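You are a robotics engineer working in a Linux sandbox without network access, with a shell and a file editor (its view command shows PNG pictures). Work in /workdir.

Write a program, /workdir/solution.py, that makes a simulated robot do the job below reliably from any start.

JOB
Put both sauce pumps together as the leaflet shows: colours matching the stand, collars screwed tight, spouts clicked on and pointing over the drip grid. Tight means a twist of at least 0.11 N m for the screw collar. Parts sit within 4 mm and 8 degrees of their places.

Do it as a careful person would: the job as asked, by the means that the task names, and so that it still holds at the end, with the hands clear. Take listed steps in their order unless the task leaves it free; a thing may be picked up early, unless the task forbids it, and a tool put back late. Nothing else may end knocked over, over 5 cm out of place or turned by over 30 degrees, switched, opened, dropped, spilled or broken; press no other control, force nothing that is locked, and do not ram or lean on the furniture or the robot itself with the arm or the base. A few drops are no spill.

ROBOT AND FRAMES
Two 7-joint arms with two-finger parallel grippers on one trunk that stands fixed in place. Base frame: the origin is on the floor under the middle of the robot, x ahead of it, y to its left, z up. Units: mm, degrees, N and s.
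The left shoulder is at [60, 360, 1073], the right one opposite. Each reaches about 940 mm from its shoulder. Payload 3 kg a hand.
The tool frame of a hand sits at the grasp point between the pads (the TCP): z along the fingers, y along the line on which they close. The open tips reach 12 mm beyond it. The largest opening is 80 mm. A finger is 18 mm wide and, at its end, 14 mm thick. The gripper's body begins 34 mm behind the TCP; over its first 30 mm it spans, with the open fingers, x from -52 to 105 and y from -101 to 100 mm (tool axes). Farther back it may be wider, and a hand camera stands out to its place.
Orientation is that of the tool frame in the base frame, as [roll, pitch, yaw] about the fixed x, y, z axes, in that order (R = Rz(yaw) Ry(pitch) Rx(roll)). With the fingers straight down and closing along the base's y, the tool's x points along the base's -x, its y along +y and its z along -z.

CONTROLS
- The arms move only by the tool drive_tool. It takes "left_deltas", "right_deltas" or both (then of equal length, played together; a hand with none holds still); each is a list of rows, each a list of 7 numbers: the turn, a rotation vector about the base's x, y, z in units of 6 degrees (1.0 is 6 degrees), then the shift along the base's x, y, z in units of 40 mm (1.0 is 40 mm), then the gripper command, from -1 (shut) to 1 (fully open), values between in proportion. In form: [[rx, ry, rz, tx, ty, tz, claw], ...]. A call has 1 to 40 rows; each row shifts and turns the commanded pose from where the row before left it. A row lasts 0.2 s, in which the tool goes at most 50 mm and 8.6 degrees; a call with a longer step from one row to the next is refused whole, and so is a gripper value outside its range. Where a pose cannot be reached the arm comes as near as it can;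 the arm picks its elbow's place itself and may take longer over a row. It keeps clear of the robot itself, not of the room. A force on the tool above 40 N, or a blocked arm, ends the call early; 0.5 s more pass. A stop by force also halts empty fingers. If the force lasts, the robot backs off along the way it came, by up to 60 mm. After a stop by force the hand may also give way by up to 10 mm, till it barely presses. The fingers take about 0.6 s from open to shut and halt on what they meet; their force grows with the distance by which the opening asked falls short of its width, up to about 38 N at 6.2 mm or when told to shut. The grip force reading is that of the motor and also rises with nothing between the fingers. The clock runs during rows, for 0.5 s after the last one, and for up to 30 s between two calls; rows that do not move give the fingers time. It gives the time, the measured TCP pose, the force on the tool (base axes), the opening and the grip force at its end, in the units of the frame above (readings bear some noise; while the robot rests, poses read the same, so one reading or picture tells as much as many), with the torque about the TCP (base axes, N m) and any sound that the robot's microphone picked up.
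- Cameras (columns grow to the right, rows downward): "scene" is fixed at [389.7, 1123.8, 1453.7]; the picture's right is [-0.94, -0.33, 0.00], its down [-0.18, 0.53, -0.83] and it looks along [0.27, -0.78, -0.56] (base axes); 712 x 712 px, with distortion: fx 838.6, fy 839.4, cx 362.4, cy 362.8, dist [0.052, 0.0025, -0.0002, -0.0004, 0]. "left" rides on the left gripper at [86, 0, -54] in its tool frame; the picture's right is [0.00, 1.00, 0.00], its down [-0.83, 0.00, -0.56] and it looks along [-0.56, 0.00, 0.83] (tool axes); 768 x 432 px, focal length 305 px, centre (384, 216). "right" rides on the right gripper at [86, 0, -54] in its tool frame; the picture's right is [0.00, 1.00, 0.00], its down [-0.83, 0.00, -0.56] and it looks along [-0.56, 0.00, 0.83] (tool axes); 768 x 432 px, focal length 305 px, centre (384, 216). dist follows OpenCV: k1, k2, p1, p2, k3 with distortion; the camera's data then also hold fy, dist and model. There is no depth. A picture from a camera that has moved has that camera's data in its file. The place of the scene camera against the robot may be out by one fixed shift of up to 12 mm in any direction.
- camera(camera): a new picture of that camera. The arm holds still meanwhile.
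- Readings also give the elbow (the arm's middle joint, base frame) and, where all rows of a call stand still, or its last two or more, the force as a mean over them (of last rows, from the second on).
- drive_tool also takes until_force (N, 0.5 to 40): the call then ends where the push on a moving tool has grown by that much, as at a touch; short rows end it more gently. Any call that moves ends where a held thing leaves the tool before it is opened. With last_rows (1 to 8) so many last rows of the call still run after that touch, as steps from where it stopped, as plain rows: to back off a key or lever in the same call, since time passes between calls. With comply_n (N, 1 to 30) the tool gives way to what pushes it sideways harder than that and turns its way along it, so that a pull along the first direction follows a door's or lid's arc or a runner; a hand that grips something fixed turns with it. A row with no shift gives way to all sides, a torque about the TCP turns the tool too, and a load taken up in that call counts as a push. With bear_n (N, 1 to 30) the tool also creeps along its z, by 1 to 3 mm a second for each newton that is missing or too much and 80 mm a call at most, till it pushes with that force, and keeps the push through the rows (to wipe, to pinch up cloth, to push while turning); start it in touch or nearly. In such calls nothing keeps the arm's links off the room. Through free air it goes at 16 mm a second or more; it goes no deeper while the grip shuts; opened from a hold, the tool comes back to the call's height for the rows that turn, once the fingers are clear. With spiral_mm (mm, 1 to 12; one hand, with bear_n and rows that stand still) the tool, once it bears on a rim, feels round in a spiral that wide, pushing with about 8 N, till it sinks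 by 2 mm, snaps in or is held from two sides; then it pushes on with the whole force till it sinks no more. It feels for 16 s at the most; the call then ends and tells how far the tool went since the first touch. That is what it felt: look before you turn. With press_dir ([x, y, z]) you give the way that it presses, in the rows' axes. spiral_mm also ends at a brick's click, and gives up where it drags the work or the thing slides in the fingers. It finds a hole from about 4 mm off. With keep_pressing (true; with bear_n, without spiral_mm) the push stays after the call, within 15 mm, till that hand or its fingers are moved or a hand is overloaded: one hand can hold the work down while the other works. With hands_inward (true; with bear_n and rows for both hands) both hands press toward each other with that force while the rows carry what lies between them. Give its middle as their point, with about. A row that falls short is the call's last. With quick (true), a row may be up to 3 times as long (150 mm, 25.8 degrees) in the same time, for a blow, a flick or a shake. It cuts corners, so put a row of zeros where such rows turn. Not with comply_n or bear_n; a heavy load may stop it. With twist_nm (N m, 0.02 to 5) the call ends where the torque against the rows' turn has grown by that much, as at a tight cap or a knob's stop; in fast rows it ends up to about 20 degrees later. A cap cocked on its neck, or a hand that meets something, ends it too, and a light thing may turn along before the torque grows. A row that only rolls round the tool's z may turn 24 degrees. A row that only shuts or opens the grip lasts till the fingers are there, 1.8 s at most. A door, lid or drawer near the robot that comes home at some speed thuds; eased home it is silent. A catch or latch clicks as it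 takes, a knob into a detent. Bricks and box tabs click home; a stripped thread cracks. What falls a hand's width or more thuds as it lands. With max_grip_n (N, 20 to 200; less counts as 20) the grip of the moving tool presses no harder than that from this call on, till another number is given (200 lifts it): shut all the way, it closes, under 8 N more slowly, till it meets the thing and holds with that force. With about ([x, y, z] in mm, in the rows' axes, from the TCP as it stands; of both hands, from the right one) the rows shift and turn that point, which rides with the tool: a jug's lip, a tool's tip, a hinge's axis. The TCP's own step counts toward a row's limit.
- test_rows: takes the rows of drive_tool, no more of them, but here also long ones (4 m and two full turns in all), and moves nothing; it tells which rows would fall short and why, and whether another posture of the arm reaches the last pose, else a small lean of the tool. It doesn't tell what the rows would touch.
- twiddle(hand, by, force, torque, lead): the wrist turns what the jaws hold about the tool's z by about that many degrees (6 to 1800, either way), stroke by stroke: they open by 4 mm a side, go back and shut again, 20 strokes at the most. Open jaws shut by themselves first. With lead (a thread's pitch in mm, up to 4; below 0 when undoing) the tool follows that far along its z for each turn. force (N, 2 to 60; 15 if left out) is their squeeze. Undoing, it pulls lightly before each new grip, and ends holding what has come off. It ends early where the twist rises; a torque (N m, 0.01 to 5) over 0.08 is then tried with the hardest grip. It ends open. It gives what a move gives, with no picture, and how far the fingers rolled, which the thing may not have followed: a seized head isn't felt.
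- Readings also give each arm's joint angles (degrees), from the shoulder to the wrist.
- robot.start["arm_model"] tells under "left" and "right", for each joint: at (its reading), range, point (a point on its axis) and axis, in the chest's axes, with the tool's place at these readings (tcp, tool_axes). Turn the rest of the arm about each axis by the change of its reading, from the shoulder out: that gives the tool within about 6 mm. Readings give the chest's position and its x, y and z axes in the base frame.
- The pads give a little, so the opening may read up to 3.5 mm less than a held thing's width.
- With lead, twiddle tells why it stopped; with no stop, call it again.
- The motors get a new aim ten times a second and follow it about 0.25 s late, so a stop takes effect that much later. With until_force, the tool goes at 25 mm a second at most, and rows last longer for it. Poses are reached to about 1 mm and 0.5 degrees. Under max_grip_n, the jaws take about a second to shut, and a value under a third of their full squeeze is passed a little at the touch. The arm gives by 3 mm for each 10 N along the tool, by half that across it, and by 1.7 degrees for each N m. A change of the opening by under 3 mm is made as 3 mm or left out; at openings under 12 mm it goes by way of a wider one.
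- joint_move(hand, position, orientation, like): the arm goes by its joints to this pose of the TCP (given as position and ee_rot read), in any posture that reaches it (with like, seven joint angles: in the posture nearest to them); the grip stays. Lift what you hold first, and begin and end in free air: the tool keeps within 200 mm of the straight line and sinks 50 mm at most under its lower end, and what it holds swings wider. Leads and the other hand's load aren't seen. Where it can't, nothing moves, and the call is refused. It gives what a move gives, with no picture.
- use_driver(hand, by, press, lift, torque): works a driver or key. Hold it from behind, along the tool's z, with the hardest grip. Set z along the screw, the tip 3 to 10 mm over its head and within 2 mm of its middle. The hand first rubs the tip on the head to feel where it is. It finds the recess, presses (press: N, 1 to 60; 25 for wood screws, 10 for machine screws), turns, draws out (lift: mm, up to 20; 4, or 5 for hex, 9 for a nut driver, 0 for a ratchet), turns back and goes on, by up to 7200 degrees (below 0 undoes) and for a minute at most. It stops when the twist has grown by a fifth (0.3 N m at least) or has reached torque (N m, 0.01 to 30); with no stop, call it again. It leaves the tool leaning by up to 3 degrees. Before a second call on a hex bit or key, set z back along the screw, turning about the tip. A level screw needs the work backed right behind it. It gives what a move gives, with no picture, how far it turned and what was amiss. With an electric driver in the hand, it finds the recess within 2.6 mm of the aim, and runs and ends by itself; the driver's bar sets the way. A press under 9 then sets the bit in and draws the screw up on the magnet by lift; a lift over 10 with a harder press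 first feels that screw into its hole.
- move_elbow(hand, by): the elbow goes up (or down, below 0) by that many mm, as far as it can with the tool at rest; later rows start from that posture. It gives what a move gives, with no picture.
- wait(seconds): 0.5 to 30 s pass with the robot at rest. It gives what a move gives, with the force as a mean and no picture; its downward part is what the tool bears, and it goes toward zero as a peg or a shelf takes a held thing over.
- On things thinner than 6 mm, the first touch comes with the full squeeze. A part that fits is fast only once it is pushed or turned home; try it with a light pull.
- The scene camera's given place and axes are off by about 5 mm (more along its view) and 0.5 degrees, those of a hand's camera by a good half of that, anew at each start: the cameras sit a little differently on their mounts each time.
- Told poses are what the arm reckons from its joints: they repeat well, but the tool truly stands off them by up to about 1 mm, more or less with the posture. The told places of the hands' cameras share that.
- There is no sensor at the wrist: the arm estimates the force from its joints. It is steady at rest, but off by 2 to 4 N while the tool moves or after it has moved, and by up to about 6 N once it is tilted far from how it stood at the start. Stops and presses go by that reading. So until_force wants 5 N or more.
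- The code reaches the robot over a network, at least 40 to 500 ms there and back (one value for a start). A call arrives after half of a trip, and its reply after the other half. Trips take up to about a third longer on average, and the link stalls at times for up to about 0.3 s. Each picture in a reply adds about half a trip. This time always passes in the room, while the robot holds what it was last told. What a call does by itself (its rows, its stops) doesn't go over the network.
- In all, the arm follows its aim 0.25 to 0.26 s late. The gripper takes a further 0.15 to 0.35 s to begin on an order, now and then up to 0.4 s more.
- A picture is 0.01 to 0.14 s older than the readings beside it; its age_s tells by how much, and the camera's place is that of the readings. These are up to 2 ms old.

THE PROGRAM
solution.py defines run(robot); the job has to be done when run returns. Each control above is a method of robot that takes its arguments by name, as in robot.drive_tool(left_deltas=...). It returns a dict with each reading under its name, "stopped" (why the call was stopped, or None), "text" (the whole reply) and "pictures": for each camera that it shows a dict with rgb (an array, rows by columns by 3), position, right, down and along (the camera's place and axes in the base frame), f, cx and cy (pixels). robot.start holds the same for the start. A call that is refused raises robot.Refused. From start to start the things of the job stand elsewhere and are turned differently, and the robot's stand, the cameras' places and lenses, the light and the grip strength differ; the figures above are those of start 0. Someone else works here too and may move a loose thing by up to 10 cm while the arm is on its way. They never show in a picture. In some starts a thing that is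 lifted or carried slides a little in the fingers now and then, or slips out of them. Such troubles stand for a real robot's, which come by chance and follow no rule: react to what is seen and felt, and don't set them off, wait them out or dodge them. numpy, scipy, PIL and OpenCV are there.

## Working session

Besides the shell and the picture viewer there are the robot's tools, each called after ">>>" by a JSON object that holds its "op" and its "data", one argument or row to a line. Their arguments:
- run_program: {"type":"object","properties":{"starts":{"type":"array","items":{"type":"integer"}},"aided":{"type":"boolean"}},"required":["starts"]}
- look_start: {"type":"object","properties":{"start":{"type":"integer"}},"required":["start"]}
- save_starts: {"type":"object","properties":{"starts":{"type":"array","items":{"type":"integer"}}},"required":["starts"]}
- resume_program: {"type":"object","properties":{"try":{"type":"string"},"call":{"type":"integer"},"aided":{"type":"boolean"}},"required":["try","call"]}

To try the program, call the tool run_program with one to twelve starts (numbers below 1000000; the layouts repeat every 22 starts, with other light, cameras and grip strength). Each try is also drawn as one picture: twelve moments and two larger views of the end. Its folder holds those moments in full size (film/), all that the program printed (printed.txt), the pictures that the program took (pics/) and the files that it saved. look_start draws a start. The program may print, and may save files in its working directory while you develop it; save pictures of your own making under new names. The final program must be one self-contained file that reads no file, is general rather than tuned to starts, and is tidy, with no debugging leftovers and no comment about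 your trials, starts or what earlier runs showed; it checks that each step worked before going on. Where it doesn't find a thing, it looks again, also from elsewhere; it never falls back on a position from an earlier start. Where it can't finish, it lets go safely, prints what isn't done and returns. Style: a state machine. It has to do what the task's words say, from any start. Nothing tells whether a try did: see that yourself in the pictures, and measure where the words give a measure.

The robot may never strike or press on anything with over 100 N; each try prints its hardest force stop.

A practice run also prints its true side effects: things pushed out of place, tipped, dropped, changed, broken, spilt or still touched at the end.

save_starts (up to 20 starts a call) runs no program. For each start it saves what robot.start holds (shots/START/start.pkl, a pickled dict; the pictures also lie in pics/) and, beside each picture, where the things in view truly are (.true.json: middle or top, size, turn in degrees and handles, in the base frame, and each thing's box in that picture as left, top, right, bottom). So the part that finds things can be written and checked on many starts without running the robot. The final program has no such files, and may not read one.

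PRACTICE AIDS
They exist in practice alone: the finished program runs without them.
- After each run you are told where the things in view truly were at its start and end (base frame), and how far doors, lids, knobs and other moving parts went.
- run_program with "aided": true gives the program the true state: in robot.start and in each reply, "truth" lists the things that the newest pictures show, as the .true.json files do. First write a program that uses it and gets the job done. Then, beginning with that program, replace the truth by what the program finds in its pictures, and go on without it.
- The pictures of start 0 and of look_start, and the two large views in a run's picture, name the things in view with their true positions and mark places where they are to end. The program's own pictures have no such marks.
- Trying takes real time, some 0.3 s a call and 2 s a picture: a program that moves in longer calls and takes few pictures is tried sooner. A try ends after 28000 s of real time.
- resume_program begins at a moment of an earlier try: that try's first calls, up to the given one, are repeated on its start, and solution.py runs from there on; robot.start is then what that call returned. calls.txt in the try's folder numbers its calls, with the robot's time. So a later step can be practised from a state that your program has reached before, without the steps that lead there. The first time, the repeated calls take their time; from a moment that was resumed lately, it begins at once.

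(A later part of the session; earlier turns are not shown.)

```bash
cd /workdir && cat src/k_job.py
```

```text
# --------------------------------------------------------------------------
# The job, as a state machine: each state is a method that returns the next
# --------------------------------------------------------------------------

SURVEY_HEIGHT = TABLE + 260
SURVEY = {"right": [(620, 100, 0), (620, -100, 0), (620, -300, 0), (770, -250, 0), (740, 0, 0), (700, 80, -90),
                    (750, -100, -90), (750, -290, 90), (740, -60, 90), (760, -120, 180)],
          "left": [(620, 700, 0), (770, 620, 0), (770, 380, 0), (620, 480, 0), (620, 240, 0), (750, 320, 90),
                   (720, 90, 90), (760, 330, -90), (750, 700, -90), (790, 500, 180), (790, 230, 180)]}
BACK_OFF, EMPTY_GAP = 25, 3
AIM_OFFSETS = ((0, 0), (0, 0), (1.6, 0), (-1.6, 0), (0, 1.6), (0, -1.6))
TIGHTENING_HEIGHT, THREAD_PITCH, TIGHTENING_TORQUE = 138, 3, 0.2
TIGHTENING_TURNS = (360, 360, 360, 120, 120, 120, 120, 120)
PRESS_STEP, CLICK_FORCE = 3, 32
MOST_SETBACKS = 14


def backed_off(tool):
    return tool.shifted(-BACK_OFF * tool.axis)


class Job:
    def __init__(self, robot):
        self.arms = {hand: Arm(robot, hand) for hand in HANDS}
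        self.arm = self.arms["left"]
        self.scene = Scene()
        self.steps = [(kind, index) for step in LEAFLET_STEPS for index, kind in enumerate(step)] + [(SPOUTS[0], 0)]
        self.hints, self.stand_lost = {}, False
        self.transfer = None
        self.shunned, self.counts = [], collections.Counter()

    def run(self):
        state = self.survey
        while state:
            log("STATE", state.__name__, self.steps[0][0].name if self.steps else "")
            try:
                state = state()
            except Setback as setback:
                print("Setback:", setback)
                log("SETBACK", setback)
                self.counts["setbacks"] += 1
                state = self.recover if self.counts["setbacks"] <= MOST_SETBACKS else self.give_up

    # ----- looking

    @property
    def kind(self):
        return self.steps[0][0]

    @property
    def pump(self):
        return self.scene.pumps[self.steps[0][1]]

    def surroundings(self, without=None):
        return Surroundings(self.scene.things(without))

    def use(self, hand):
        """Makes the hand the working one, with the other out of its way."""
        if self.arm.hand != hand:
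            self.arm.park(self.surroundings())
        self.arm = self.arms[hand]

    def views_from(self, poses):
        surroundings, views = self.surroundings(), []
        for pose in poses:
            self.arm.travel(pose, surroundings)
            if self.arm.opening < WIDE_OPEN and not self.arm.load:
                self.arm.grip(WIDE_OPEN)
            views.append(self.arm.look())
        return views

    def sweep(self):
        """Pictures of the whole table, from stations that shift a little after each setback."""
        views = []
        shift = RANDOM.uniform(-30, 10, 3) * min(self.counts["setbacks"], 1)
        for hand, stations in SURVEY.items():
            self.use(hand)
            views += self.views_from(Pose(shift + (x, y, SURVEY_HEIGHT), turn(Z, yaw) @ DOWN) for x, y, yaw in stations)
        return views

    def look_at(self, target, distance, count, overhead=False):
        if not self.arm.load:
            self.use(nearest_hand(target))
        poses = viewpoints(self.arm, target, distance, count, self.surroundings(), overhead)
        return self.views_from(poses)

    def search_near(self, kind, places):
        for place in places:
            if self.scene.missing(kind):
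                self.scene.find(kind, self.look_at(np.append(place[:2], MAT), 290, 4), place)

    def watch_stand(self, views):
        if not self.scene.track(views, [self.arm.load.part] if self.arm.load else []):
            self.stand_lost = True
            raise Setback("the stand is no longer where it was")

    def lose(self, part, reason, *places):
        """Forgets where a part is, so that it will be sought near the places and its last one."""
        self.scene.forget(part)
        self.hints[part.kind] = [*places, part.middle]
        raise Setback(f"the {part.kind.name} {reason}")

    def doubt(self, part):
        self.counts["doubts"] = (self.counts["doubts"] + 1) % 3
        if not self.counts["doubts"]:
            self.lose(part, "is not in its place")
        raise Setback(f"the {part.kind.name} is not clearly seen in its place")

    # ----- holding

    def grasp(self, part, grip, tool, opening):
        """Comes down on a part, correcting the aim by two pictures, and closes the fingers on it."""
        arm, surroundings = self.arm, self.surroundings(without=part)

        def aim():
            if not self.scene.refine(part, views):
                self.lose(part, "is no longer where it was")
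            return surroundings.lifted(part.pose @ grip.pose, opening, grip.slack)

        part.pose = tool @ grip.pose.inverse()
        views = self.views_from([tool.shifted(hover_rise(part.kind, part.pose) * Z)])
        tool, arm.opening = aim(), opening
        arm.move(backed_off(tool).shifted(22 * Z))
        views.append(arm.look())
        tool = aim()
        if not (arm.approach(backed_off(tool)) and arm.approach(tool.shifted(-6 * tool.axis)) and arm.approach(tool)):
            self.miss(part, opening, "could not be reached")
        arm.grip(0, 200 if part.kind in (COLLARS, *SPOUTS) else 25)
        log("closed", arm.gap, grip.width)
        if arm.gap < EMPTY_GAP or not (grip.rough or -4.5 < arm.gap - grip.width < 2.5):
            self.miss(part, opening, "was not gripped as planned")
        self.scene.forget(part)
        arm.load = Load(part, grip, arm.pose, arm.gap)

    def miss(self, part, opening, reason):
        self.shunned.append((self.arm.hand, self.arm.pose.R))
        self.withdraw(opening)
        self.lose(part, reason)

    def withdraw(self, opening):
        self.arm.grip(max(opening, self.arm.gap + 6))
        self.arm.load = None
        self.arm.move(backed_off(self.arm.pose), step=6)
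        self.arm.slide(25 * Z)

    def feel_load(self):
        """Checks by the fingers' gap that the part is still held. One lost over its pump may have fallen into place."""
        arm, load, part = self.arm, self.arm.load, self.arm.load.part
        last, part.pose = part.middle, arm.pose @ load.held
        if arm.slipped or abs(arm.gap - load.gap) > 2:
            arm.slide(np.zeros(3))
            arm.slipped = False
        if abs(arm.gap - load.gap) > 5:
            load.planned = load.planned._replace(rough=True)
        if arm.gap < EMPTY_GAP:
            arm.load = None
            if part.kind is self.kind and np.linalg.norm((last - self.pump.seat(0).p)[:2]) < 20:
                part.pose = self.upright(part.pose, self.pump.seat(part.kind.release))
                self.pump.parts[part.kind] = part
                raise Setback(f"the {part.kind.name} slipped out of the fingers over its pump")
            legs = round(np.linalg.norm((part.middle - last)[:2]) / 200)
            self.lose(part, "slipped out of the fingers", *np.linspace(last, part.middle, legs + 1)[:-1])

    def see_load(self):
        """Takes a picture and follows in it how the part sits between the fingers."""
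        self.feel_load()
        load, view = self.arm.load, self.arm.look()
        if not (load.planned.rough or load.part.kind is BALLS):
            load.follow(view, self.scene.things())
        load.part.pose = view.tool @ load.held
        log("load", load.part, view.gap, view)
        return view

    def cheapest(self, choices):
        """Of several holds, the one that the working hand makes most easily, if it can make any."""
        possible = [holds for holds in choices if np.isfinite(holds.cost(self.arm.hand))]
        return min(possible, key=lambda holds: holds.cost(self.arm.hand), default=None)

    def upright(self, pose, target):
        """The pose at the target's place that stands upright and fits the pump, and is nearest to the given one."""
        rotation = align(pose.axis, Z) @ pose.R
        if self.kind.period:
            fold = 360 / self.kind.period
            rotation = turn(Z, wrap(fold * (heading(target.R[:, 0]) - heading(rotation[:, 0]))) / fold) @ rotation
        return Pose(target.p, rotation)

    def draw_out(self, reason):
        """Lifts the held part straight off its pump for another attempt."""
        foot = (self.arm.pose @ self.arm.load.held).p[2]
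        self.counts["misses"] += 1
        self.arm.slide(max(self.pump.seat(self.kind.entry + 30).p[2] - foot, 20) * Z, step=8)
        raise Setback(f"the {self.kind.name} {reason}")

    def click_on(self, spout):
        """Presses the held spout down till its catch snaps, and takes the push off again."""
        arm, pressed = self.arm, 0
        for _ in range(14):
            if arm.snaps or arm.reading("contact_force")[2] > CLICK_FORCE:
                break
            pressed = pressed + PRESS_STEP if arm.slide(-PRESS_STEP * Z, step=1.5) else 0
            log("pressed", pressed, arm.pose.p, arm.reading("contact_force"), arm.snaps, arm.reply["stopped"])
        arm.slide(pressed * Z, step=4)
        spout.fast = arm.snaps > 0

    # ----- states

    def survey(self):
        views = self.sweep()
        self.scene.furnish(views)
        for kind in SEARCH_ORDER:
            doubtful = self.scene.find(kind, views)
            if self.scene.missing(kind):
                self.hints[kind] = doubtful
        return self.choose

    def search(self):
        """Seeks missing parts near the likely places, else over the whole table."""
        kind, places = self.hints.popitem()
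        self.search_near(kind, places)
        if self.scene.missing(kind):
            self.counts["setbacks"] += 2
            self.search_near(kind, self.scene.find(kind, self.sweep()))
        return self.choose

    def seek_stand(self):
        if not self.scene.find_stand(self.look_at(self.scene.stand.middle, 340, 4)):
            raise Setback("the stand is not to be seen")
        self.stand_lost = False
        return self.recover

    def choose(self):
        scene = self.scene
        if self.hints:
            return self.search
        if not self.steps:
            return self.finish
        if self.kind in self.pump.parts:
            return self.inspect_bore if self.kind.hidden else self.inspect
        parts = [part for part in scene.loose if part.kind is self.kind]
        if not parts:
            self.pump.parts[self.kind] = Part(self.kind, self.pump.seat(self.kind.release))
            raise Setback(f"no {self.kind.name} is to be found on the table; one may sit on the pump")
        self.transfer = scene.next_transfer(parts, self.pump, self.shunned)
        if self.transfer is None:
            self.lose(parts[0], "can't be taken where it lies")
        log("plan", self.transfer.part, self.transfer.hand, self.transfer.cost, self.transfer.grip.pose.p, angle_between(-self.transfer.grip.pose.axis, Z), angle_between(-self.transfer.tool.axis, Z), self.transfer.grip.rough and "ROUGH", self.transfer.opening, self.transfer.stopover and self.transfer.stopover.p)
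        return self.pick

    def pick(self):
        _, part, hand, grip, tool, opening, stopover = self.transfer
        self.use(hand)
        self.grasp(part, grip, tool, opening)
        self.see_load()
        rise = hover_rise(part.kind, part.pose)
        for shift, step in ((12, 6), (rise - 12, 18)):
            self.arm.slide(shift * Z, step=step)
            self.feel_load()
        return self.put_aside if stopover else self.fit_part

    def put_aside(self):
        arm, load, part, surroundings = self.arm, self.arm.load, self.transfer.part, self.surroundings()
        self.counts["setbacks"] += 0.5
        planned, self.transfer = self.transfer.stopover, self.transfer._replace(stopover=None)

        def best_of(poses):
            return self.cheapest([Holds(part.kind, [load.grip], pose, surroundings) for pose in poses if pose])

        holds = best_of([planned]) or best_of(stopovers(part, rests_for(part, False), surroundings, self.scene.table))
        unsure = load.planned.rough or not holds or self.counts["carries"]
        holds = holds or best_of(stopovers(part, [part.pose.R], surroundings, self.scene.table))
        if not holds:
            raise Setback(f"the {part.kind.name} can't be put down anywhere")
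        tool, opening = holds.choice(arm.hand)
        rest = tool @ load.held
        arm.travel(tool.shifted(hover_rise(part.kind, rest) * Z), surroundings)
        for height in (30, 6):
            self.see_load()
            if not arm.approach(rest.shifted(height * Z) @ load.held.inverse()):
                break
        else:
            arm.slide(-14 * Z, step=3, until_force=TOUCH_FORCE)
        self.feel_load()
        log("put down", part.pose.p - rest.p, arm.reading("contact_force"), arm.reply["stopped"])
        self.withdraw(opening)
        if unsure:
            self.hints[part.kind] = [part.middle]
        else:
            part.settle(self.scene.ground())
            self.scene.loose.append(part)
        return self.choose

    def fit_part(self):
        arm, load, part, kind, pump = self.arm, self.arm.load, self.transfer.part, self.kind, self.pump
        surroundings, grip = self.surroundings(), load.grip
        holds = self.cheapest(seatings(kind, [grip], pump.seat(kind.release), surroundings))
        if grip.rough or not holds:
            return self.put_aside
        tool, opening = holds.choice(arm.hand)
        swivel = pump.seat(kind.release).inverse() @ holds.pose
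        aside = turn(Z, heading(tool.R[:, 1]) - 90)[:, :2] @ AIM_OFFSETS[self.counts["misses"] % len(AIM_OFFSETS)]
        arm.travel(tool.shifted(hover_rise(kind, holds.pose) * Z), surroundings)
        for height in (28, 10, 3):
            self.watch_stand([self.see_load()])
            if load.grip.rough or angle_between(grip.pose.axis, load.grip.pose.axis) > 8:
                raise Setback(f"the {kind.name} has turned between the fingers")
            target = self.upright(part.pose, pump.mouth(kind.entry + height).shifted(aside) @ swivel)
            target = target @ load.held.inverse()
            if not arm.approach(target) and arm.pose.p[2] > target.p[2] + 4:
                self.draw_out("met something on its way in")
        self.feel_load()
        arm.snaps = 0
        arm.lower(np.diff(pump.way_in(kind), axis=0))
        self.feel_load()
        short = part.pose.p[2] - pump.seat(kind.release).p[2]
        log("inserted", short, arm.reading("contact_force"), arm.reply["stopped"])
        if short > (8 if kind in JARS else 2.5):
            self.draw_out("did not go in")
        if kind in SPOUTS:
            self.click_on(part)
        self.withdraw(opening)
        pump.parts[kind] = part
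        return self.choose

    def inspect_bore(self):
        kind, pump = self.kind, self.pump
        views = self.look_at(top_of(pump.parts[BARRELS]), 125 + 10 * self.counts["doubts"], 1, overhead=True)
        self.watch_stand(views)
        if not any(pump.shows_in_bore(kind, view) for view in views):
            self.doubt(pump.parts[kind])
        return self.advance

    def inspect(self):
        kind, pump = self.kind, self.pump
        part = pump.parts[kind]
        views = self.look_at(top_of(part), 170, 2 + self.counts["doubts"])
        self.watch_stand(views)
        if not self.scene.seated(part, pump, views):
            self.doubt(part)
        if kind is COLLARS and not (part.fast and pump.height_of(part) < kind.home + 3):
            return self.tighten
        if kind in SPOUTS and (abs(pump.spout_error(part)) > 3 + self.counts["adjustments"] or not part.fast and not self.counts["adjustments"]):
            return self.adjust_spout
        return self.advance

    def tighten(self):
        """Screws the collar down till the twist rises; one that has jammed high up is first undone."""
        pump, collar = self.pump, self.pump.parts[COLLARS]
        self.counts["setbacks"] += 2
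        self.use(nearest_hand(pump.seat(TIGHTENING_HEIGHT).p))
        arm, tool = self.arm, upright_tool(self.arm.hand, pump.seat(TIGHTENING_HEIGHT).p)
        self.watch_stand(self.views_from([tool.shifted(-55 * tool.axis)]))
        undoing = int(collar.fast) * (1 + round((COLLARS.release - pump.height_of(collar)) / THREAD_PITCH))
        collar.fast = False
        for degrees in (-360,) * undoing + TIGHTENING_TURNS:
            arm.opening = 52
            place = pump.seat(TIGHTENING_HEIGHT + THREAD_PITCH * abs(degrees) / 360).p
            if not arm.approach(Pose(place, align(arm.pose.axis, tool.axis) @ arm.pose.R)):
                raise Setback("the collar could not be reached")
            collar.fast = arm.twiddle(degrees, TIGHTENING_TORQUE * (1 if degrees > 0 else 2), THREAD_PITCH) and degrees > 0
            log("twiddle", arm.pose.p - place, angle_between(arm.pose.axis, -Z), arm.joints, arm.gap, [line for line in arm.reply["text"].split("\n") if not line.startswith(("left", "right", "chest", "clock"))])
            if collar.fast:
                break
        self.withdraw(52)
        collar.pose, pump.parts[PLUNGERS].pose = pump.seat(COLLARS.home), pump.seat(PLUNGERS.home)
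        return self.inspect

    def adjust_spout(self):
        """Takes the spout on its pump again, turns it toward the drip grid and presses it if it has not clicked."""
        pump, spout = self.pump, self.pump.parts[self.kind]
        self.counts["adjustments"] += 1
        self.counts["setbacks"] += 1
        self.use(nearest_hand(top_of(spout)))
        arm, by = self.arm, float(np.clip(pump.spout_error(spout), -95, 95))
        tool = turning_grip(arm.hand, spout.pose, by)
        self.watch_stand(self.views_from([tool.shifted(-55 * tool.axis)]))
        arm.opening = 46
        if not arm.approach(Pose(spout.pose(SPOUT_GRIP_HEIGHT * Z), tool.R)):
            raise Setback(f"the {self.kind.name} could not be reached")
        arm.grip(0, 200)
        arm.slide(np.zeros(3), -by * arm.pose.axis)
        spout.pose = spout.pose.turned(turn(Z, by), spout.pose.p)
        arm.snaps = int(spout.fast)
        self.click_on(spout)
        self.withdraw(46)
        return self.inspect

    def advance(self):
        self.steps.pop(0)
        self.shunned.clear()
        self.counts.clear()
        return self.choose

    def recover(self):
        if self.arm.load:
            self.feel_load()
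        if self.stand_lost:
            return self.seek_stand
        if self.arm.load:
            self.counts["carries"] += 1
            due = self.transfer.part.kind is self.kind and self.counts["carries"] % 4
            return self.fit_part if due else self.put_aside
        return self.choose if self.scene.stand else self.survey

    def give_up(self):
        try:
            if self.arm.load:
                self.put_aside()
            self.arm.park(self.surroundings())
        except Setback:
            if self.arm.load:
                self.arm.lower([-200 * Z])
                self.withdraw(self.arm.gap + 12)
        print("Not done:", ", ".join(dict.fromkeys(f"{kind.name} ({PUMP_NAMES[index]} pump)" for kind, index in self.steps)))

    def finish(self):
        self.arm.park(self.surroundings())
        print("Both pumps are put together.")


def run(robot):
    Job(robot).run()
```

```bash
cd /workdir && cat src/j_arm.py src/h_planning.py
```

```text
# --------------------------------------------------------------------------
# One arm with its gripper and camera
# --------------------------------------------------------------------------

TOUCH_FORCE = 6
PARKING = {"left": Pose((430, 650, 1030), turn(Z, 30) @ DOWN), "right": Pose((430, -650, 1030), turn(Z, -30) @ DOWN)}


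class Arm:
    def __init__(self, robot, hand):
        self.robot, self.hand, self.reply = robot, hand, robot.start
        self.camera_in_tool = self.pose.inverse() @ camera_pose(robot.start["pictures"][hand])
        self.mount = Correction([3, 3, 5, 0.3, 0.3, 0.3])
        self.opening, self.load, self.snaps, self.slipped = WIDE_OPEN, None, 0, False

    def reading(self, name):
        return np.array(self.reply[f"{self.hand}_{name}"], float)

    @property
    def pose(self):
        return Pose(self.reading("position"),
                    Rotation.from_euler("xyz", self.reading("ee_rot"), degrees=True).as_matrix())

    @property
    def joints(self):
        return self.reading("joint angles")

    @property
    def gap(self):
        return float(self.reading("finger_gap"))

    def call(self, control, **arguments):
        """Gives an order; tells whether it ran to its end."""
        try:
            self.reply = control(**arguments)
        except self.robot.Refused as refusal:
            raise Refusal(f"the {self.hand} arm refused an order: {refusal}") from refusal
        self.snaps += "snap" in self.reply["text"]
        self.slipped |= "held thing left" in self.reply["text"]
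        return not self.reply["stopped"]

    def look(self):
        picture = self.robot.camera(camera=self.hand)["pictures"][self.hand]
        return View(picture, self.mount, self.camera_in_tool, self.gap)

    def slide(self, shift, spin=np.zeros(3), step=12, **options):
        count = int(np.clip(np.ceil(max(np.linalg.norm(shift) / step, np.linalg.norm(spin) / 4)), 1, 40))
        row = np.r_[spin / count / 6, shift / count / 40, self.opening / 40 - 1].tolist()
        return self.call(self.robot.drive_tool, **{f"{self.hand}_deltas": [row] * count}, **options)

    def move(self, target, **options):
        start = self.pose
        return self.slide(target.p - start.p, rotation_vector(target.R @ start.R.T), **options)

    def approach(self, target):
        """Moves slowly, stopping at a touch; tells whether the target was reached."""
        for _ in range(2):
            self.move(target, step=5, until_force=TOUCH_FORCE)
            log("  approach", self.pose.p - target.p, self.reading("contact_force"), self.reply["stopped"])
            if np.linalg.norm(self.pose.p - target.p) < 2:
                return True
        return False

    def lower(self, shifts):
        """Goes down by the shifts in turn. One touch may be a graze; the second ends the way."""
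        touches = 0
        for shift in shifts:
            while touches < 2:
                height = self.pose.p[2]
                if self.slide(shift, step=4, until_force=TOUCH_FORCE):
                    break
                log("  touch", self.pose.p, self.reading("contact_force"))
                touches += 1
                shift = shift * max(1 - (self.pose.p[2] - height) / shift[2], 0.1)

    def grip(self, opening, force=25):
        self.opening = min(opening, WIDE_OPEN)
        self.slide(np.zeros(3), max_grip_n=force)

    def twiddle(self, degrees, torque, pitch):
        """Turns what lies between the fingers; tells whether the twist rose to the torque."""
        self.call(self.robot.twiddle, hand=self.hand, by=degrees, force=20, torque=torque,
                  lead=float(np.sign(degrees)) * pitch)
        return "torque asked" in self.reply["text"]

    def within_reach(self, pose):
        """The pose, drawn toward the shoulder as far as it takes, and the joint angles for it."""
        inward = unit((SHOULDERS[self.hand] - pose.p) * (1, 1, 0))
        for pull in range(0, 200, 10):
            joints = posture(self.hand, pose.shifted(pull * inward))
            if joints is not None:
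                return pose.shifted(pull * inward), joints
        raise Setback(f"the {self.hand} arm does not reach that far")

    def swing(self, goal, splits=3):
        """Goes to the joint angles, in shorter legs where the arm refuses the whole way."""
        _, _, _, (place,), (rotation,) = forward(self.hand, goal[None])
        angles = Rotation.from_matrix(rotation).as_euler("xyz", degrees=True)
        try:
            return self.call(self.robot.joint_move, hand=self.hand, position=place.tolist(),
                             orientation=angles.tolist(), like=goal.tolist())
        except Refusal:
            log("  refused", splits, self.joints, goal)
            if not splits:
                raise
        return self.swing((self.joints + goal) / 2, splits - 1) and self.swing(goal, splits - 1)

    def travel(self, target, surroundings):
        """Goes to the target over the top of all things."""
        carried = [self.load.held(self.load.part.shape.corners)] if self.load else []
        points = np.vstack([finger_points(self.gap), PALM] + carried)
        level, arrived = CRUISE, True
        for _ in range(6):
            lows = [pose(points)[:, 2].min() for pose in (self.pose, target)]
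            if lows[0] < level - 5:
                arrived = self.move(self.within_reach(self.pose.shifted((level - lows[0]) * Z))[0], step=20)
            end, joints = self.within_reach(target.shifted(max(level - lows[1], 0) * Z))
            room = surroundings.path_room(self.hand, self.joints, joints, points)
            if room > 10 or not arrived:
                break
            level = max(level, min(lows)) + 16 - room
        else:
            raise Setback(f"the {self.hand} arm finds no free way")
        arrived = arrived and self.swing(joints)
        log("  travel", self.hand, end.p, level, self.joints, np.abs(self.joints - joints).max(), self.reply["stopped"])
        if arrived and np.linalg.norm(self.pose.p - target.p) > 4:
            arrived = self.move(target)
        if not arrived:
            raise Setback(f"the {self.hand} arm was stopped on its way")

    def park(self, surroundings):
        if np.linalg.norm(self.pose.p - PARKING[self.hand].p) > 20:
            self.travel(PARKING[self.hand], surroundings)


# --------------------------------------------------------------------------
# Planning grips, stopovers and viewpoints
# --------------------------------------------------------------------------

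CRUISE = TABLE + 125
STOPOVER_COST = 4.0
SPOUT_GRIP_HEIGHT = 15


class Setback(Exception):
    """A step did not work out and has to be tried again."""


class Refusal(Setback):
    """The robot refused an order, and nothing moved."""


class Surroundings:
    """What stands in the arms' way, as reliefs widened by several margins."""

    def __init__(self, things):
        relief = Relief(things)
        self.reliefs = {margin: relief.widened(margin) for margin in (0, 2, 6, 14, 30)}

    def room(self, points, places, rotations, margin):
        return self.reliefs[margin].clearance(placed(points, places, rotations))

    def lift(self, places, rotations, gaps, slacks):
        """How far each tool pose must rise for the gripper to be clear, and where the slack leaves it no margin."""
        roomy, bare = (np.maximum(0.6 - self.room(finger_points(gaps), places, rotations, fingers),
                                  2 - self.room(PALM, places, rotations, palm)) for fingers, palm in ((2, 6), (0, 2)))
        return np.maximum(np.where(roomy > slacks, bare, roomy), 0), roomy > slacks

    def lifted(self, tool, gap, slack):
        (lift,), _ = self.lift(tool.p[None], tool.R[None], gap, slack)
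        if lift > slack + 2:
            raise Setback("there is no room for the planned grip")
        return tool.shifted(lift * Z)

    def arm_room(self, hand, joints):
        elbow, wrist, hinge, _, _ = forward(hand, joints)
        links = [wrist + 35 * hinge, wrist - 35 * hinge] + [wrist + share * (elbow - wrist) for share in (0.2, 0.4)]
        return self.reliefs[30].clearance(np.concatenate([link[:, None] + LINK_UNDERSIDE for link in links], 1))

    def strain(self, hand, places, rotations, rise):
        """The strain of coming down on each tool pose from so far above (infinite if the arm can't)."""
        low, strain = postures(hand, places, rotations)
        high, more = postures(hand, places + rise * Z, rotations)
        awkward = (np.abs(high - low).max(1) > 45) | (self.arm_room(hand, low) < 8)
        return np.where(awkward, np.inf, (strain + more) / 2)

    def path_room(self, hand, start, end, points):
        """The least clearance of the arm, and of points that ride on the tool, on a move by the joints."""
        joints = np.linspace(start, end, 25)
        _, _, _, places, rotations = forward(hand, joints)
        return min(self.room(points, places, rotations, 30).min(), self.arm_room(hand, joints).min())


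def hover_rise(kind, pose):
    """How far above this pose a part travels."""
    return max(CRUISE - pose(kind.shape.corners)[:, 2].min(), kind.entry - kind.release + 50)


class Holds:
    """All ways to hold a part at one pose: each grip in each of its symmetric variants, by either hand."""

    def __init__(self, kind, ways, pose, surroundings, shunned=()):
        self.pose, self.variants = pose, len(kind.symmetries)
        upmost = Pose(rotation=turn(Z, 0 if kind.period else heading(Z @ pose.R)))
        turned = [pose @ upmost @ symmetry for symmetry in kind.symmetries]
        spots, frames = np.array([way.pose.p for way in ways]), np.array([way.pose.R for way in ways])
        self.places = np.stack([each(spots) for each in turned], 1).reshape(-1, 3)
        self.rotations = np.stack([each.R @ frames for each in turned], 1).reshape(-1, 3, 3)
        self.openings, self.slacks = np.repeat([(way.width, way.slack) for way in ways], self.variants, 0).T * 1.0
        self.costs = np.full((len(HANDS), len(self.places)), np.inf)
        chosen = np.flatnonzero((np.abs(self.rotations[:, 2, 1]) < 0.52) & (self.rotations[:, 2, 2] < 0.05))
        for part in np.array_split(chosen, len(chosen) // 300 + 1):
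            self.rate(part, surroundings, hover_rise(kind, pose))
        for hand, rotation in shunned:
            self.costs[HANDS.index(hand)] += 3 * (np.einsum("nij,ij->n", self.rotations, rotation) > 2.8)
        self.best = self.costs.reshape(len(HANDS), len(ways), -1).min(2)

    def rate(self, chosen, surroundings, rise):
        places, rotations, widths = self.places[chosen], self.rotations[chosen], self.openings[chosen]
        narrow, wide = widths + 7, np.minimum(widths + 15, WIDE_OPEN)
        lifts, cramped = surroundings.lift(places, rotations, narrow, self.slacks[chosen])
        places = places + lifts[:, None] * Z
        tight = surroundings.room(finger_points(wide), places, rotations, 6) < 0.3
        self.openings[chosen] = np.where(tight, narrow, wide)
        costs = (tight + 10 * cramped + lifts / self.slacks[chosen]
                 + np.clip(1 - surroundings.room(PALM, places, rotations, 14) / 8, 0, 1)
                 + 10 * rotations[:, 2, 1] ** 2 + 0.6 * (1 + rotations[:, 2, 2]))
        free = lifts <= self.slacks[chosen]
        for row, hand in zip(self.costs, HANDS):
            row[chosen[free]] = costs[free] + 0.5 * surroundings.strain(hand, places[free], rotations[free], rise)

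    def cost(self, hand):
        return self.best[HANDS.index(hand)].min()

    def choice(self, hand, way=0):
        """The tool's pose and the opening for the grip's best variant."""
        first = way * self.variants
        index = first + self.costs[HANDS.index(hand), first:first + self.variants].argmin()
        return Pose(self.places[index], self.rotations[index]), self.openings[index]


def rests_for(part, rough):
    """A standing jar stays so; a part that lies on its head may have to be moved as it is."""
    rests = part.kind.rests[:1] if part.kind in JARS and part.pose.axis[2] > 0.5 else part.kind.rests
    return rests + [part.pose.R] * int(rough and part.pose.axis[2] < -0.2)


def stopovers(part, rests, surroundings, table):
    """Poses in which the part can rest on flat, free ground that both hands reach."""
    relief, shape, kind = surroundings.reliefs[0], part.shape, part.kind
    inside = cv2.fillConvexPoly(np.zeros(relief.SIZE, np.uint8), relief.cells(table)[:, ::-1].astype(np.int32), 1)
    room, inland = Relief([]), Relief([])
    inland.heights = relief.CELL * ndimage.distance_transform_edt(inside)
    room.heights = np.minimum(inland.heights - 24, relief.CELL * sum(
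        ndimage.distance_transform_edt(np.abs(relief.heights - level) < 0.5) for level in (TABLE, MAT)))
    spots = grid(*(np.arange(table[:, i].min(), table[:, i].max(), 6) for i in (0, 1)), [0])
    reach = np.max([np.linalg.norm((spots - shoulder)[:, :2], axis=1) for shoulder in SHOULDERS.values()], 0)
    merits = (np.minimum(room.under(spots), shape.radius + 20) - 0.15 * np.maximum(reach - 700, 0)
              - 0.3 * np.maximum(130 - inland.under(spots), 0))
    merits[room.under(spots) < 15] = -np.inf
    outline = np.vstack([shape.corners, shape.edges[:, :3]]) - shape.middle
    outline = np.vstack([outline, outline / 2])
    poses = []
    for _ in range(8):
        spot = spots[merits.argmax()]
        merits[np.linalg.norm(spots - spot, axis=1) < 45] = -np.inf
        for rest in rests:
            for yaw in range(0, (kind.period or 1) if rest[2, 2] == 1 else 360, 30):
                rotation = turn(Z, yaw) @ rest
                points = spot + outline @ rotation.T
                if room.under(points).min() > 6:
                    middle = spot + (relief.under(spot) - points[:, 2].min()) * Z
                    poses.append(Pose(middle - rotation @ shape.middle, rotation))
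    return poses


Transfer = collections.namedtuple("Transfer", "cost part hand grip tool opening stopover")


def fitting_cost(grip):
    """Parts are best fitted with the tool upright and, if it leans, with the camera on top."""
    return np.inf if grip.rough else 2.5 * (1 + grip.pose.R[2, 2]) + max(-grip.pose.R[2, 0], 0)


def seatings(kind, ways, goal, surroundings, shunned=()):
    """The holds at the goal; a spout may also go on pointing elsewhere, at the cost of turning it afterwards."""
    found = [Holds(kind, ways, goal @ Pose(rotation=turn(Z, yaw)), surroundings, shunned) for yaw in kind.swivels]
    for holds in found[1:]:
        holds.best += STOPOVER_COST
    return found


def best_rough_grips(part, surroundings, shunned):
    """For each lean and turn of the tool, the rough grip that is easiest to make."""
    ways = rough_grips(part.shape, part.pose)
    costs = np.minimum(Holds(part.kind, ways, part.pose, surroundings, shunned).best.min(0), 20)
    ranked = [ways[i] for i in np.argsort(-costs - [way.cost for way in ways])]
    return list({way.pose.R.tobytes(): way for way in ranked}.values())


def plan_transfer(part, ways, now, goal, later, table, shunned, fitting):
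    """The first leg of the cheapest way to bring a part to its goal. Unless it is due for fitting, it stops over."""
    kind = part.kind
    own = np.array([grip.cost for grip in ways])
    start = Holds(kind, ways, part.pose, now, shunned)
    onward = np.min([holds.best for holds in seatings(kind, ways, goal, later)], 0)
    onward += [fitting_cost(grip) for grip in ways]
    options, stops = [onward + (0 if fitting else np.inf)], []
    if (start.best + own + options[0]).min() > STOPOVER_COST + 0.5 and np.isfinite(start.best.min()):
        stops = stopovers(part, rests_for(part, ways[-1].rough), later, table)
    if stops:
        costs = np.array([Holds(kind, ways, stop, later).best for stop in stops])
        for _ in range(3):
            through = costs + STOPOVER_COST + (costs + own + onward).min((1, 2))[:, None, None]
            onward = np.minimum(through.min(0), onward)
        options += list(through)
    totals = start.best + own + np.array(options)
    option, hand, way = np.unravel_index(totals.argmin(), totals.shape)
    return Transfer(totals.min(), part, HANDS[hand], ways[way], *start.choice(HANDS[hand], way),
                    ([None] + stops)[option])


def nearest_hand(point):
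    return min(HANDS, key=lambda hand: np.linalg.norm(point - SHOULDERS[hand]))


def upright_tool(hand, place):
    """The reachable tool pose at the place that points down the most nearly."""
    outward = unit((place - SHOULDERS[hand]) * (1, 1, 0))
    for lean in range(15):
        tool = Pose(place, turn(np.cross(outward, Z), lean) @ turn(Z, heading(outward)) @ DOWN)
        if all(posture(hand, tool.shifted(4 * outward - back * tool.axis)) is not None for back in (0, 55)):
            return tool
    raise Setback("the pump stands out of reach")


def turning_grip(hand, spout, degrees):
    """The tool pose across a fitted spout's head from which the wrist can turn it by so many degrees."""
    tool = upright_tool(hand, spout(SPOUT_GRIP_HEIGHT * Z))
    rolls = [wrap(heading(tool.R[:, 0]) - heading(spout.R[:, 0]) + side) for side in (90, -90)]
    return tool @ Pose(rotation=turn(Z, min(rolls, key=lambda roll: abs(roll - degrees / 2))))


def viewpoints(arm, target, distance, count, surroundings, overhead=False):
    """Tool poses from which the hand's camera sees the target from different sides, or from straight above."""
    spins, tilts = grid(range(0, 360, 15), (15, 25, 35) if overhead else (-10, 0, 10, 20, 30)).T
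    rotations = turns(2, np.radians(spins)) @ turns(1, np.radians(tilts)) @ DOWN
    sights = -Z if overhead else rotations @ arm.camera_in_tool.axis
    places = target - distance * sights - rotations @ arm.camera_in_tool.p
    joints, costs = postures(arm.hand, places, rotations)
    costs[surroundings.room(np.vstack([finger_points(WIDE_OPEN), PALM]), places, rotations, 14) < 8] = np.inf
    costs += np.abs(joints - arm.joints).max(1) / 120 + (tilts / 25) ** 2 * (not overhead)
    poses = []
    while len(poses) < count and np.isfinite(costs.min()):
        best = costs.argmin()
        poses.append(Pose(places[best], rotations[best]))
        costs[np.abs(wrap(spins - spins[best])) < 70] = np.inf
    return poses
```

```bash
cd /workdir && cat src/i_scene.py
```

```text
# --------------------------------------------------------------------------
# What the robot knows of the table
# --------------------------------------------------------------------------

PUMP_NAMES = ("sesame oil", "soy sauce")
GUIDE_HEIGHT = 130
SEARCH_RANGE = 180
LEAST_SUPPORT_AND_LIKENESS = {BARRELS: (0.5, 0.12), BALLS: (0.33, 0.42), SPRINGS: (0.58, 0.27), PLUNGERS: (0.58, 0.08)}
BORE_SHADES = {BALLS: (48, 4, 0.42), SPRINGS: (85, 6, 0.56)}


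class Part(Thing):
    def __init__(self, kind, pose):
        super().__init__(kind.shape, pose)
        self.kind = kind
        self.fast = False

    def taking_cost(self, obstacles):
        holds = Holds(self.kind, self.kind.grips, self.pose, Surroundings(obstacles))
        return (holds.best + [grip.cost for grip in self.kind.grips]).min()

    def settle(self, ground):
        """Sets a part that all but rests on the ground exactly so; tells whether it stands upright there."""
        def lowest(pose):
            corners = pose(self.shape.corners)
            heights = corners[:, 2] - ground.under(corners[:, None] + circle(0 * Z, Z, 3, 2)[:, :3]).min(1)
            return corners[heights.argmin()], heights.min()

        up = Z if self.pose.axis[2] > 0 or self.kind is BALLS else -Z
        upright = self.pose.turned(align(self.pose.axis, up), self.middle)
        if self.kind is BALLS:
            self.pose = upright
        if np.radians(angle_between(self.pose.axis, up)) * self.shape.radius < 2 and abs(lowest(upright)[1]) < 2.5:
            self.pose = upright.shifted(-lowest(upright)[1] * Z)
            return True
        for _ in range(5):
            (corner, height), bulk, gyration = lowest(self.pose), self.pose(self.kind.look.bulk), self.shape.radius / 2
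            lever = np.cross(corner - bulk, Z) / gyration * (height < 0)
            rise = -height / (1 + lever @ lever) * (-5 < height < 3.5)
            self.pose = self.pose.turned(turn(lever, np.degrees(rise / gyration)), bulk).shifted(rise * Z)
        return False


class Load:
    """A part between the fingers. Its slides are followed against the last picture that showed it well."""

    def __init__(self, part, grip, tool, gap):
        held = tool.inverse() @ part.pose
        pinch = held @ grip.pose
        self.part, self.planned, self.gap = part, grip, gap
        self.held = self.seen = held.turned(align(pinch.R[:, 1], Y), pinch.p).shifted(-pinch.p[1] * Y)
        self.reference, self.support = None, 0.0

    @property
    def grip(self):
        return self.planned._replace(pose=self.held.inverse())

    def follow(self, view, others):
        """Follows the part in a new picture; one that is lost to sight counts as roughly held from then on."""
        shape, pose = self.part.shape, view.tool @ self.seen
        pivot = Pose(pose.local(view.tool.p) * Z, turn(Z, heading(view.tool.R[:, 1] @ pose.R) - 90))
        if self.reference is None:
            self.refer_to(view, best_fit(shape, [pose], (1, 0.7, 1, 0.5, 1.5, 1), pivot, [view], others))
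            return
        now = edge_support(Thing(shape, pose), [view], others)
        if now > 0.8 * self.support:
            return
        best = self.likeliest_slide(view, others, pivot, far=now < 0.6 * self.support)
        moved = view.tool.inverse() @ best.pose
        earlier = edge_support(Thing(shape, self.reference.tool @ moved), [self.reference], [])
        log("follow", self.support, now, earlier, best.support, best.middle - pose(shape.middle), rotation_vector(best.pose.R @ pose.R.T))
        if best.support > max(now + 0.15, earlier + 0.15, 0.85 * self.support, 0.5):
            log("SLID")
            self.held = moved @ self.seen.inverse() @ self.held
            self.refer_to(view, best)
        elif now < 0.4 * self.support:
            log("LOST")
            self.planned = self.planned._replace(rough=True)

    def likeliest_slide(self, view, others, pivot, far):
        """The part as it has dropped or swung between the pads; the simpler slides are preferred."""
        pose, closing = view.tool @ self.seen, view.tool.R[:, 1]
        ups = np.linspace(Z, view.tool.R @ self.reference.tool.R[2], 3)
        downs = unit(np.outer(ups @ closing, closing) - ups)[:1 if angle_between(ups[0], ups[-1]) < 15 else 3]

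        def search(angles, drops, spread):
            poses = [pose.turned(turn(closing, angle), pose(pivot.p)).shifted(drop * down)
                     for angle, drop in grid(angles, drops) for down in downs[:3 if drop else 1]]
            return best_fit(self.part.shape, poses, spread, pivot, [view], others)

        fits = [search([0], range(17), (0.5, 0.3, 1, 0.3, 0.5, 2)),
                search(range(-8, 9, 2), [0], (0.7, 0.3, 0.7, 0.3, 2, 2)),
                search(range(-8, 9, 2), range(0, 17, 2), (1, 0.3, 2, 0.3, 3, 2))]
        if far:
            fits.append(max((search(span(1.5, angle), (0, 3, 6), (2, 0.3, 2, 0.3, 3, 2))
                             for angle in range(-48, 49, 6)), key=Thing.merit))
        return fits[np.argmax([each.support - 0.04 * min(i, 2) for i, each in enumerate(fits)])]

    def refer_to(self, view, thing):
        self.reference, self.seen, self.support = view, view.tool.inverse() @ thing.pose, thing.support


class Pump:
    def __init__(self, stand, x):
        self.stand, self.x = stand, x
        self.parts = {}

    def shown(self):
        return [part for part in self.parts.values() if not part.kind.hidden]

    def seat(self, height):
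        """The upright pose at this height on the pump's axis, as its barrel, its jar or its pocket gives it."""
        pocket = self.stand.pose @ Pose((self.x, POCKET_Y, height))
        for part in [self.parts[kind] for kind in (BARRELS, *JARS) if kind in self.parts][:1]:
            yaw = wrap(2 * heading(part.pose.R[:, 0] @ pocket.R)) / 2
            return Pose((*top_of(part)[:2], pocket.p[2]), turn(Z, yaw) @ pocket.R)
        return pocket

    def mouth(self, height):
        """Like the seat, but above the plunger's stem once that stands there, since it may lean."""
        seat = self.seat(height)
        if PLUNGERS in self.parts:
            seat.p[:2] = top_of(self.parts[PLUNGERS])[:2]
        return seat

    def way_in(self, kind):
        """The way of a part's foot from just over the mouth till it is let go or must have touched."""
        depth = kind.entry - kind.release
        if PLUNGERS in self.parts:
            return [self.mouth(kind.entry + 3).p, self.mouth(kind.entry - 0.45 * depth).p,
                    self.seat(kind.entry - 0.85 * depth).p, self.seat(kind.release - 5).p]
        return [self.seat(kind.entry + 3).p, self.seat(kind.release - (0 if kind.hidden else 5)).p]

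    def leaning_plunger(self, views, others):
        """The plunger as it leans with its play: about its head or, once that is on, about the collar's hole."""
        most, height = (3.8, GUIDE_HEIGHT) if COLLARS in self.parts else (6.4, PLUNGERS.home + 8)
        seat, pivot = self.seat(PLUNGERS.home), Pose((height - PLUNGERS.home) * Z)
        leans = [turn(lean, most / 4.2) for lean in grid(range(-4, 5), range(-4, 5), [0]) if lean @ lean < 18]
        return best_fit(PLUNGER_BY_TIP, [seat.turned(lean, seat(pivot.p)) for lean in leans],
                        (0.5, 0.5, 0.3, 2, 2, 0.01), pivot, views, others)

    def pointing_spout(self, views, others):
        """The spout, whichever way it points. Its weight makes the plunger lean toward the nozzle."""
        lean = Pose().turned(turn(X, 2.8), (GUIDE_HEIGHT - SPOUTS[0].home) * Z)
        poses = [self.seat(SPOUTS[0].home + rise) @ Pose(rotation=turn(Z, yaw)) @ lean
                 for rise, yaw in grid((0, 3), range(0, 360, 3))]
        return best_fit(SPOUT, poses, (1.5, 1.5, 1.5, 2, 2, 3), Pose(), views, others)

    def shows_in_bore(self, kind, view):
        """Whether the bore's middle is as light, against its wall, as it is with the ball or the spring in it."""
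        def brightness(height, radii):
            points = np.vstack([circle(height * Z, Z, radius, 0.7)[:, :3] for radius in radii])
            return np.exp(2 * np.log(view.read(view.tones, view.project(self.parts[BARRELS].pose(points))).mean(1)).mean())

        height, radius, least = BORE_SHADES[kind]
        shade = brightness(height, range(1, radius + 1)) / brightness(92, [9.7])
        log("bore", kind.name, shade, view)
        return shade > least

    def height_of(self, part):
        return part.pose.p[2] - self.stand.pose.p[2]

    def spout_error(self, spout):
        """By how many degrees the spout has to be turned to point over the drip grid."""
        return wrap(heading(self.stand.pose.R[:, 0]) - heading(spout.pose.R[:, 0]))


def top_of(part):
    return part.pose(part.shape.corners[:, 2].max() * Z)


class Scene:
    def __init__(self):
        self.table = self.stand = None
        self.racks, self.leaflets, self.pumps, self.loose = [], [], [], []

    def assembly(self):
        """The stand and the parts that show on it."""
        return [self.stand] + [part for pump in self.pumps for part in pump.shown()] if self.stand else []

    def things(self, without=None):
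        return [thing for thing in self.racks + self.leaflets + self.assembly() + self.loose if thing is not without]

    def forget(self, part):
        self.loose = [other for other in self.loose if other is not part]
        for pump in self.pumps:
            pump.parts = {kind: other for kind, other in pump.parts.items() if other is not part}

    def ground(self):
        return Relief(self.racks + self.assembly())

    def bounds(self):
        return self.table.min(0)[:2], self.table.max(0)[:2]

    def furnish(self, views):
        """Finds the table, the racks, the stand and the leaflet, and calibrates the cameras on them."""
        self.table = find_table(open_colours(views, []))
        if self.table is None:
            raise Setback("the table is not to be seen")
        pictures = open_colours(views, [], self.table)
        corrections = list({view.mount: None for view in views}) + [view.drift for view in views]
        for _ in range(3):
            racks = [find_rack(pictures, RACK_LOOK, place)
                     for place in likely_places(RACK_LOOK, pictures, *self.bounds(), 2)]
            stands = [recognise(STAND_LOOK, place, pictures, racks, Relief([]))
                      for place in likely_places(STAND_LOOK, pictures, *self.bounds(), 3)]
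            found = racks + sorted(stands, key=Thing.merit)[-1:]
            fit([Freedom([thing], LEVEL) for thing in found], views, found, (8, 5, 3, 2), corrections)
            log("furniture", [round(edge_support(thing, views, found), 2) for thing in found], [c.pose.p for c in corrections[:2]])
            if len(found) == 3 and min(edge_support(thing, views, found) for thing in found) > 0.55:
                break
        else:
            raise Setback("the racks and the stand are not clearly seen")
        self.racks, self.stand = racks, found[-1]
        self.leaflets = list(filter(None, [find_leaflet(open_colours(views, [self.stand]))]))
        self.pumps = [Pump(self.stand, x) for x in span(POCKET_X)]

    def refine(self, part, views):
        """Fits a loose part to close views, which show a large one's tilt poorly; tells whether they bear it out."""
        others, ground = self.things(without=part), self.ground()
        if views[-1].share_seen(part, others) < (0.9 if part.kind is BALLS else 0.35):
            log("   -> hidden", part, views[-1])
            return True
        if part.kind is BALLS:
            middle, contrast = ball_blob(open_colours(views[-1:], others[len(self.racks):]), part.middle)
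            part.pose = part.pose.shifted(middle - part.middle)
            log("   ->", part, contrast, views[-1])
            return contrast > 0.12
        tilt = 3 if part.shape.radius < 50 else 0.02
        spread = LEVEL if part.settle(ground) else (3, 3, 0.1, tilt, tilt, 4)
        fit([Freedom([part], spread)], views, others, (8, 5, 3))
        poses = [part.pose.shifted(shift) for shift in grid(*[np.linspace(-3, 3, 5)] * 2, [0])]
        part.pose = best_fit(part.shape, poses, spread, Pose(part.shape.middle, part.pose.R.T), views, others).pose
        part.settle(ground)
        support = edge_support(part, views[-1:], others)
        log("   ->", part, support, views[-1].share_seen(part, others), views[-1])
        return support > 0.3 and edge_support(part, views, others) > 0.45

    def track(self, views, carried=()):
        """Fits the stand, then what has play on it, to close views; tells whether they bear it out."""
        things, assembly = self.things() + list(carried), self.assembly()
        poses = [thing.pose for thing in assembly]
        freedom = Freedom(assembly, (3, 3, 0.7, 0.001, 0.001, 1.5))
        freedom.move(np.array([0, 0, TABLE - self.stand.pose.p[2], 0, 0, 0]))
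        fit([freedom], views, things, (8, 5, 3, 2))
        hits = edge_hits(assembly, views, things)
        log("track", self.stand.pose.p, heading(self.stand.pose.R[:, 0]), len(hits), hits.sum() / max(len(hits), 1))
        if len(hits) > 60 and max(hits.mean(), edge_support(self.stand, views, things)) < 0.48:
            for thing, pose in zip(assembly, poses):
                thing.pose = pose
            return False
        for pump in self.pumps:
            if pump.shown():
                fit([Freedom(pump.shown(), (0.7, 0.7, 0.01, 0.001, 0.001, 1))], views, things, (3, 2))
            if PLUNGERS in pump.parts and not any(kind in pump.parts for kind in SPOUTS):
                self.track_plunger(pump, views, things)
        return True

    @staticmethod
    def track_plunger(pump, views, things):
        plunger = pump.parts[PLUNGERS]
        others = [thing for thing in things if thing is not plunger]
        tip = top_of(plunger) + circle(0 * Z, Z, 5, 3)[:, :3]
        if any(view.visible(tip, others).all() for view in views):
            leaning = pump.leaning_plunger(views, others)
            support = edge_support(Thing(leaning.shape, plunger.pose), views, others)
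            log("lean", top_of(leaning) - top_of(plunger), leaning.support, support)
            if leaning.support > max(support, 0.42) + 0.08:
                plunger.pose = leaning.pose

    def seated(self, part, pump, views):
        """Fits a part on its pump to close views; tells whether it sits in its place."""
        kind, things = part.kind, self.things(without=part)
        if kind is PLUNGERS:
            best = pump.leaning_plunger(views, things)
        elif kind in SPOUTS:
            best = pump.pointing_spout(views, things)
        else:
            poses = [pump.seat(height) for height in np.arange(kind.home, kind.release + 4, 3)]
            best = best_fit(kind.shape, [part.pose] + poses, (1.5, 1.5, 1.5, 2, 2, 4), Pose(kind.shape.middle), views, things)
        pocket = self.stand.pose.local(best.pose.p) - (pump.x, POCKET_Y, 0)
        log("inspect", Part(kind, best.pose), best.support, pocket, pump.spout_error(best), *views)
        if best.support < 0.55 or np.linalg.norm(pocket[:2]) > 7 or not kind.home - 3.5 < pocket[2] < kind.release + 3.5:
            return False
        part.pose = best.pose
        return True

    def find_stand(self, views):
        """Finds the stand anew, with all that is on it; tells whether it did."""
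        pictures = open_colours(views, self.leaflets, self.table)
        stands = [recognise(STAND_LOOK, place, pictures, self.racks, Relief([]))
                  for place in likely_places(STAND_LOOK, pictures, *self.bounds(), 3)]
        for stand in sorted(stands, key=Thing.merit)[-1:]:
            motion = stand.pose @ self.stand.pose.inverse()
            for thing in self.assembly():
                thing.pose = motion @ thing.pose
        return self.track(views)

    def foreseen(self, kind):
        """The parts that will stand on the pumps when the kind's turn comes."""
        return [Part(each, pump.seat(each.release)) for step in LEAFLET_STEPS[:kind.step]
                for each, pump in zip(step, self.pumps)]

    def plan(self, part, pump, shunned=(), fitting=True):
        kind, things = part.kind, self.things(without=part)
        now = Surroundings(things)
        later = now if fitting else Surroundings(things + self.foreseen(kind))
        setting = now, pump.seat(kind.release), later, self.table, shunned, fitting
        plan = plan_transfer(part, kind.grips, *setting)
        if np.isfinite(plan.cost):
            return plan
        return plan_transfer(part, kind.grips + best_rough_grips(part, now, shunned), *setting)

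    def plan_aside(self, part, shunned=()):
        pump = self.pumps[LEAFLET_STEPS[part.kind.step].index(part.kind)]
        return self.plan(part, pump, shunned, fitting=False)

    def next_transfer(self, parts, pump, shunned):
        """Frees what the pumps would hem in; else brings one of the parts on; else clears what blocks them."""
        early = [part for part in self.loose if parts[0].kind in JARS and part.kind not in JARS and self.hemmed_in(part)]
        for plans in ((self.plan_aside(part, shunned) for part in early),
                      (self.plan(part, pump, shunned) for part in parts),
                      (self.plan_aside(other, shunned) for part in parts for other in self.blockers(part))):
            possible = [plan for plan in plans if np.isfinite(plan.cost)]
            if possible:
                return min(possible, key=lambda plan: plan.cost)
        return None

    def hemmed_in(self, part):
        """Whether the part will be much harder to take once the pumps have grown to its step."""
        staying = self.racks + [self.stand] + [other for other in self.loose
                                               if other is not part and other.kind.step >= part.kind.step]
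        return part.taking_cost(staying + self.foreseen(part.kind)) > part.taking_cost(staying) + STOPOVER_COST

    def blockers(self, part):
        """The loose parts without any one of which the part could be taken."""
        things = self.things(without=part)
        if np.isfinite(part.taking_cost(things)):
            return []
        return [other for other in self.loose if 0 < np.linalg.norm(other.middle - part.middle) < 200
                and np.isfinite(part.taking_cost([thing for thing in things if thing is not other]))]

    def missing(self, kind):
        """How many parts of the kind are neither fitted nor known to lie on the table."""
        needed = sum(kind is each and kind not in pump.parts
                     for step in LEAFLET_STEPS for each, pump in zip(step, self.pumps))
        return needed - sum(part.kind is kind for part in self.loose)

    def find(self, kind, views, near=None):
        """Looks for the kind's missing parts, all over the table or near a place; gives the doubtful places."""
        ground, (low, high), doubtful = self.ground(), self.bounds(), []
        if near is not None:
            middle = np.clip(near[:2], low, high)
            low, high = np.maximum(low, middle - SEARCH_RANGE), np.minimum(high, middle + SEARCH_RANGE)
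        recogniser = recognise_ball if kind is BALLS else recognise
        for _ in range(3):
            if not self.missing(kind):
                break
            pictures = open_colours(views, self.leaflets + self.assembly() + self.loose, self.table)
            places = likely_places(kind.look, pictures, low, high, self.missing(kind) + (6 if kind is BALLS else 2))
            found, doubtful = [recogniser(kind.look, place, pictures, self.things(), ground) for place in places], []
            for thing in sorted(found, key=Thing.merit, reverse=True):
                if any(np.linalg.norm(thing.middle - part.middle) < 0.7 * kind.shape.radius
                       for part in self.loose if part.kind is kind):
                    continue
                if self.missing(kind) and convincing(kind, thing):
                    self.loose.append(Part(kind, thing.pose))
                    self.loose[-1].settle(ground)
                    log("found", self.loose[-1], thing.support, thing.likeness)
                elif self.missing(kind) and thing.support > 0.15:
                    doubtful.append(thing.middle)
                    log("hint", kind.name, thing.middle, thing.support, thing.likeness)
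        return doubtful[:self.missing(kind) + 1]


def convincing(kind, thing):
    support, likeness = LEAST_SUPPORT_AND_LIKENESS.get(kind, (0.55, 0.17))
    return thing.support >= support and thing.likeness >= likeness
```

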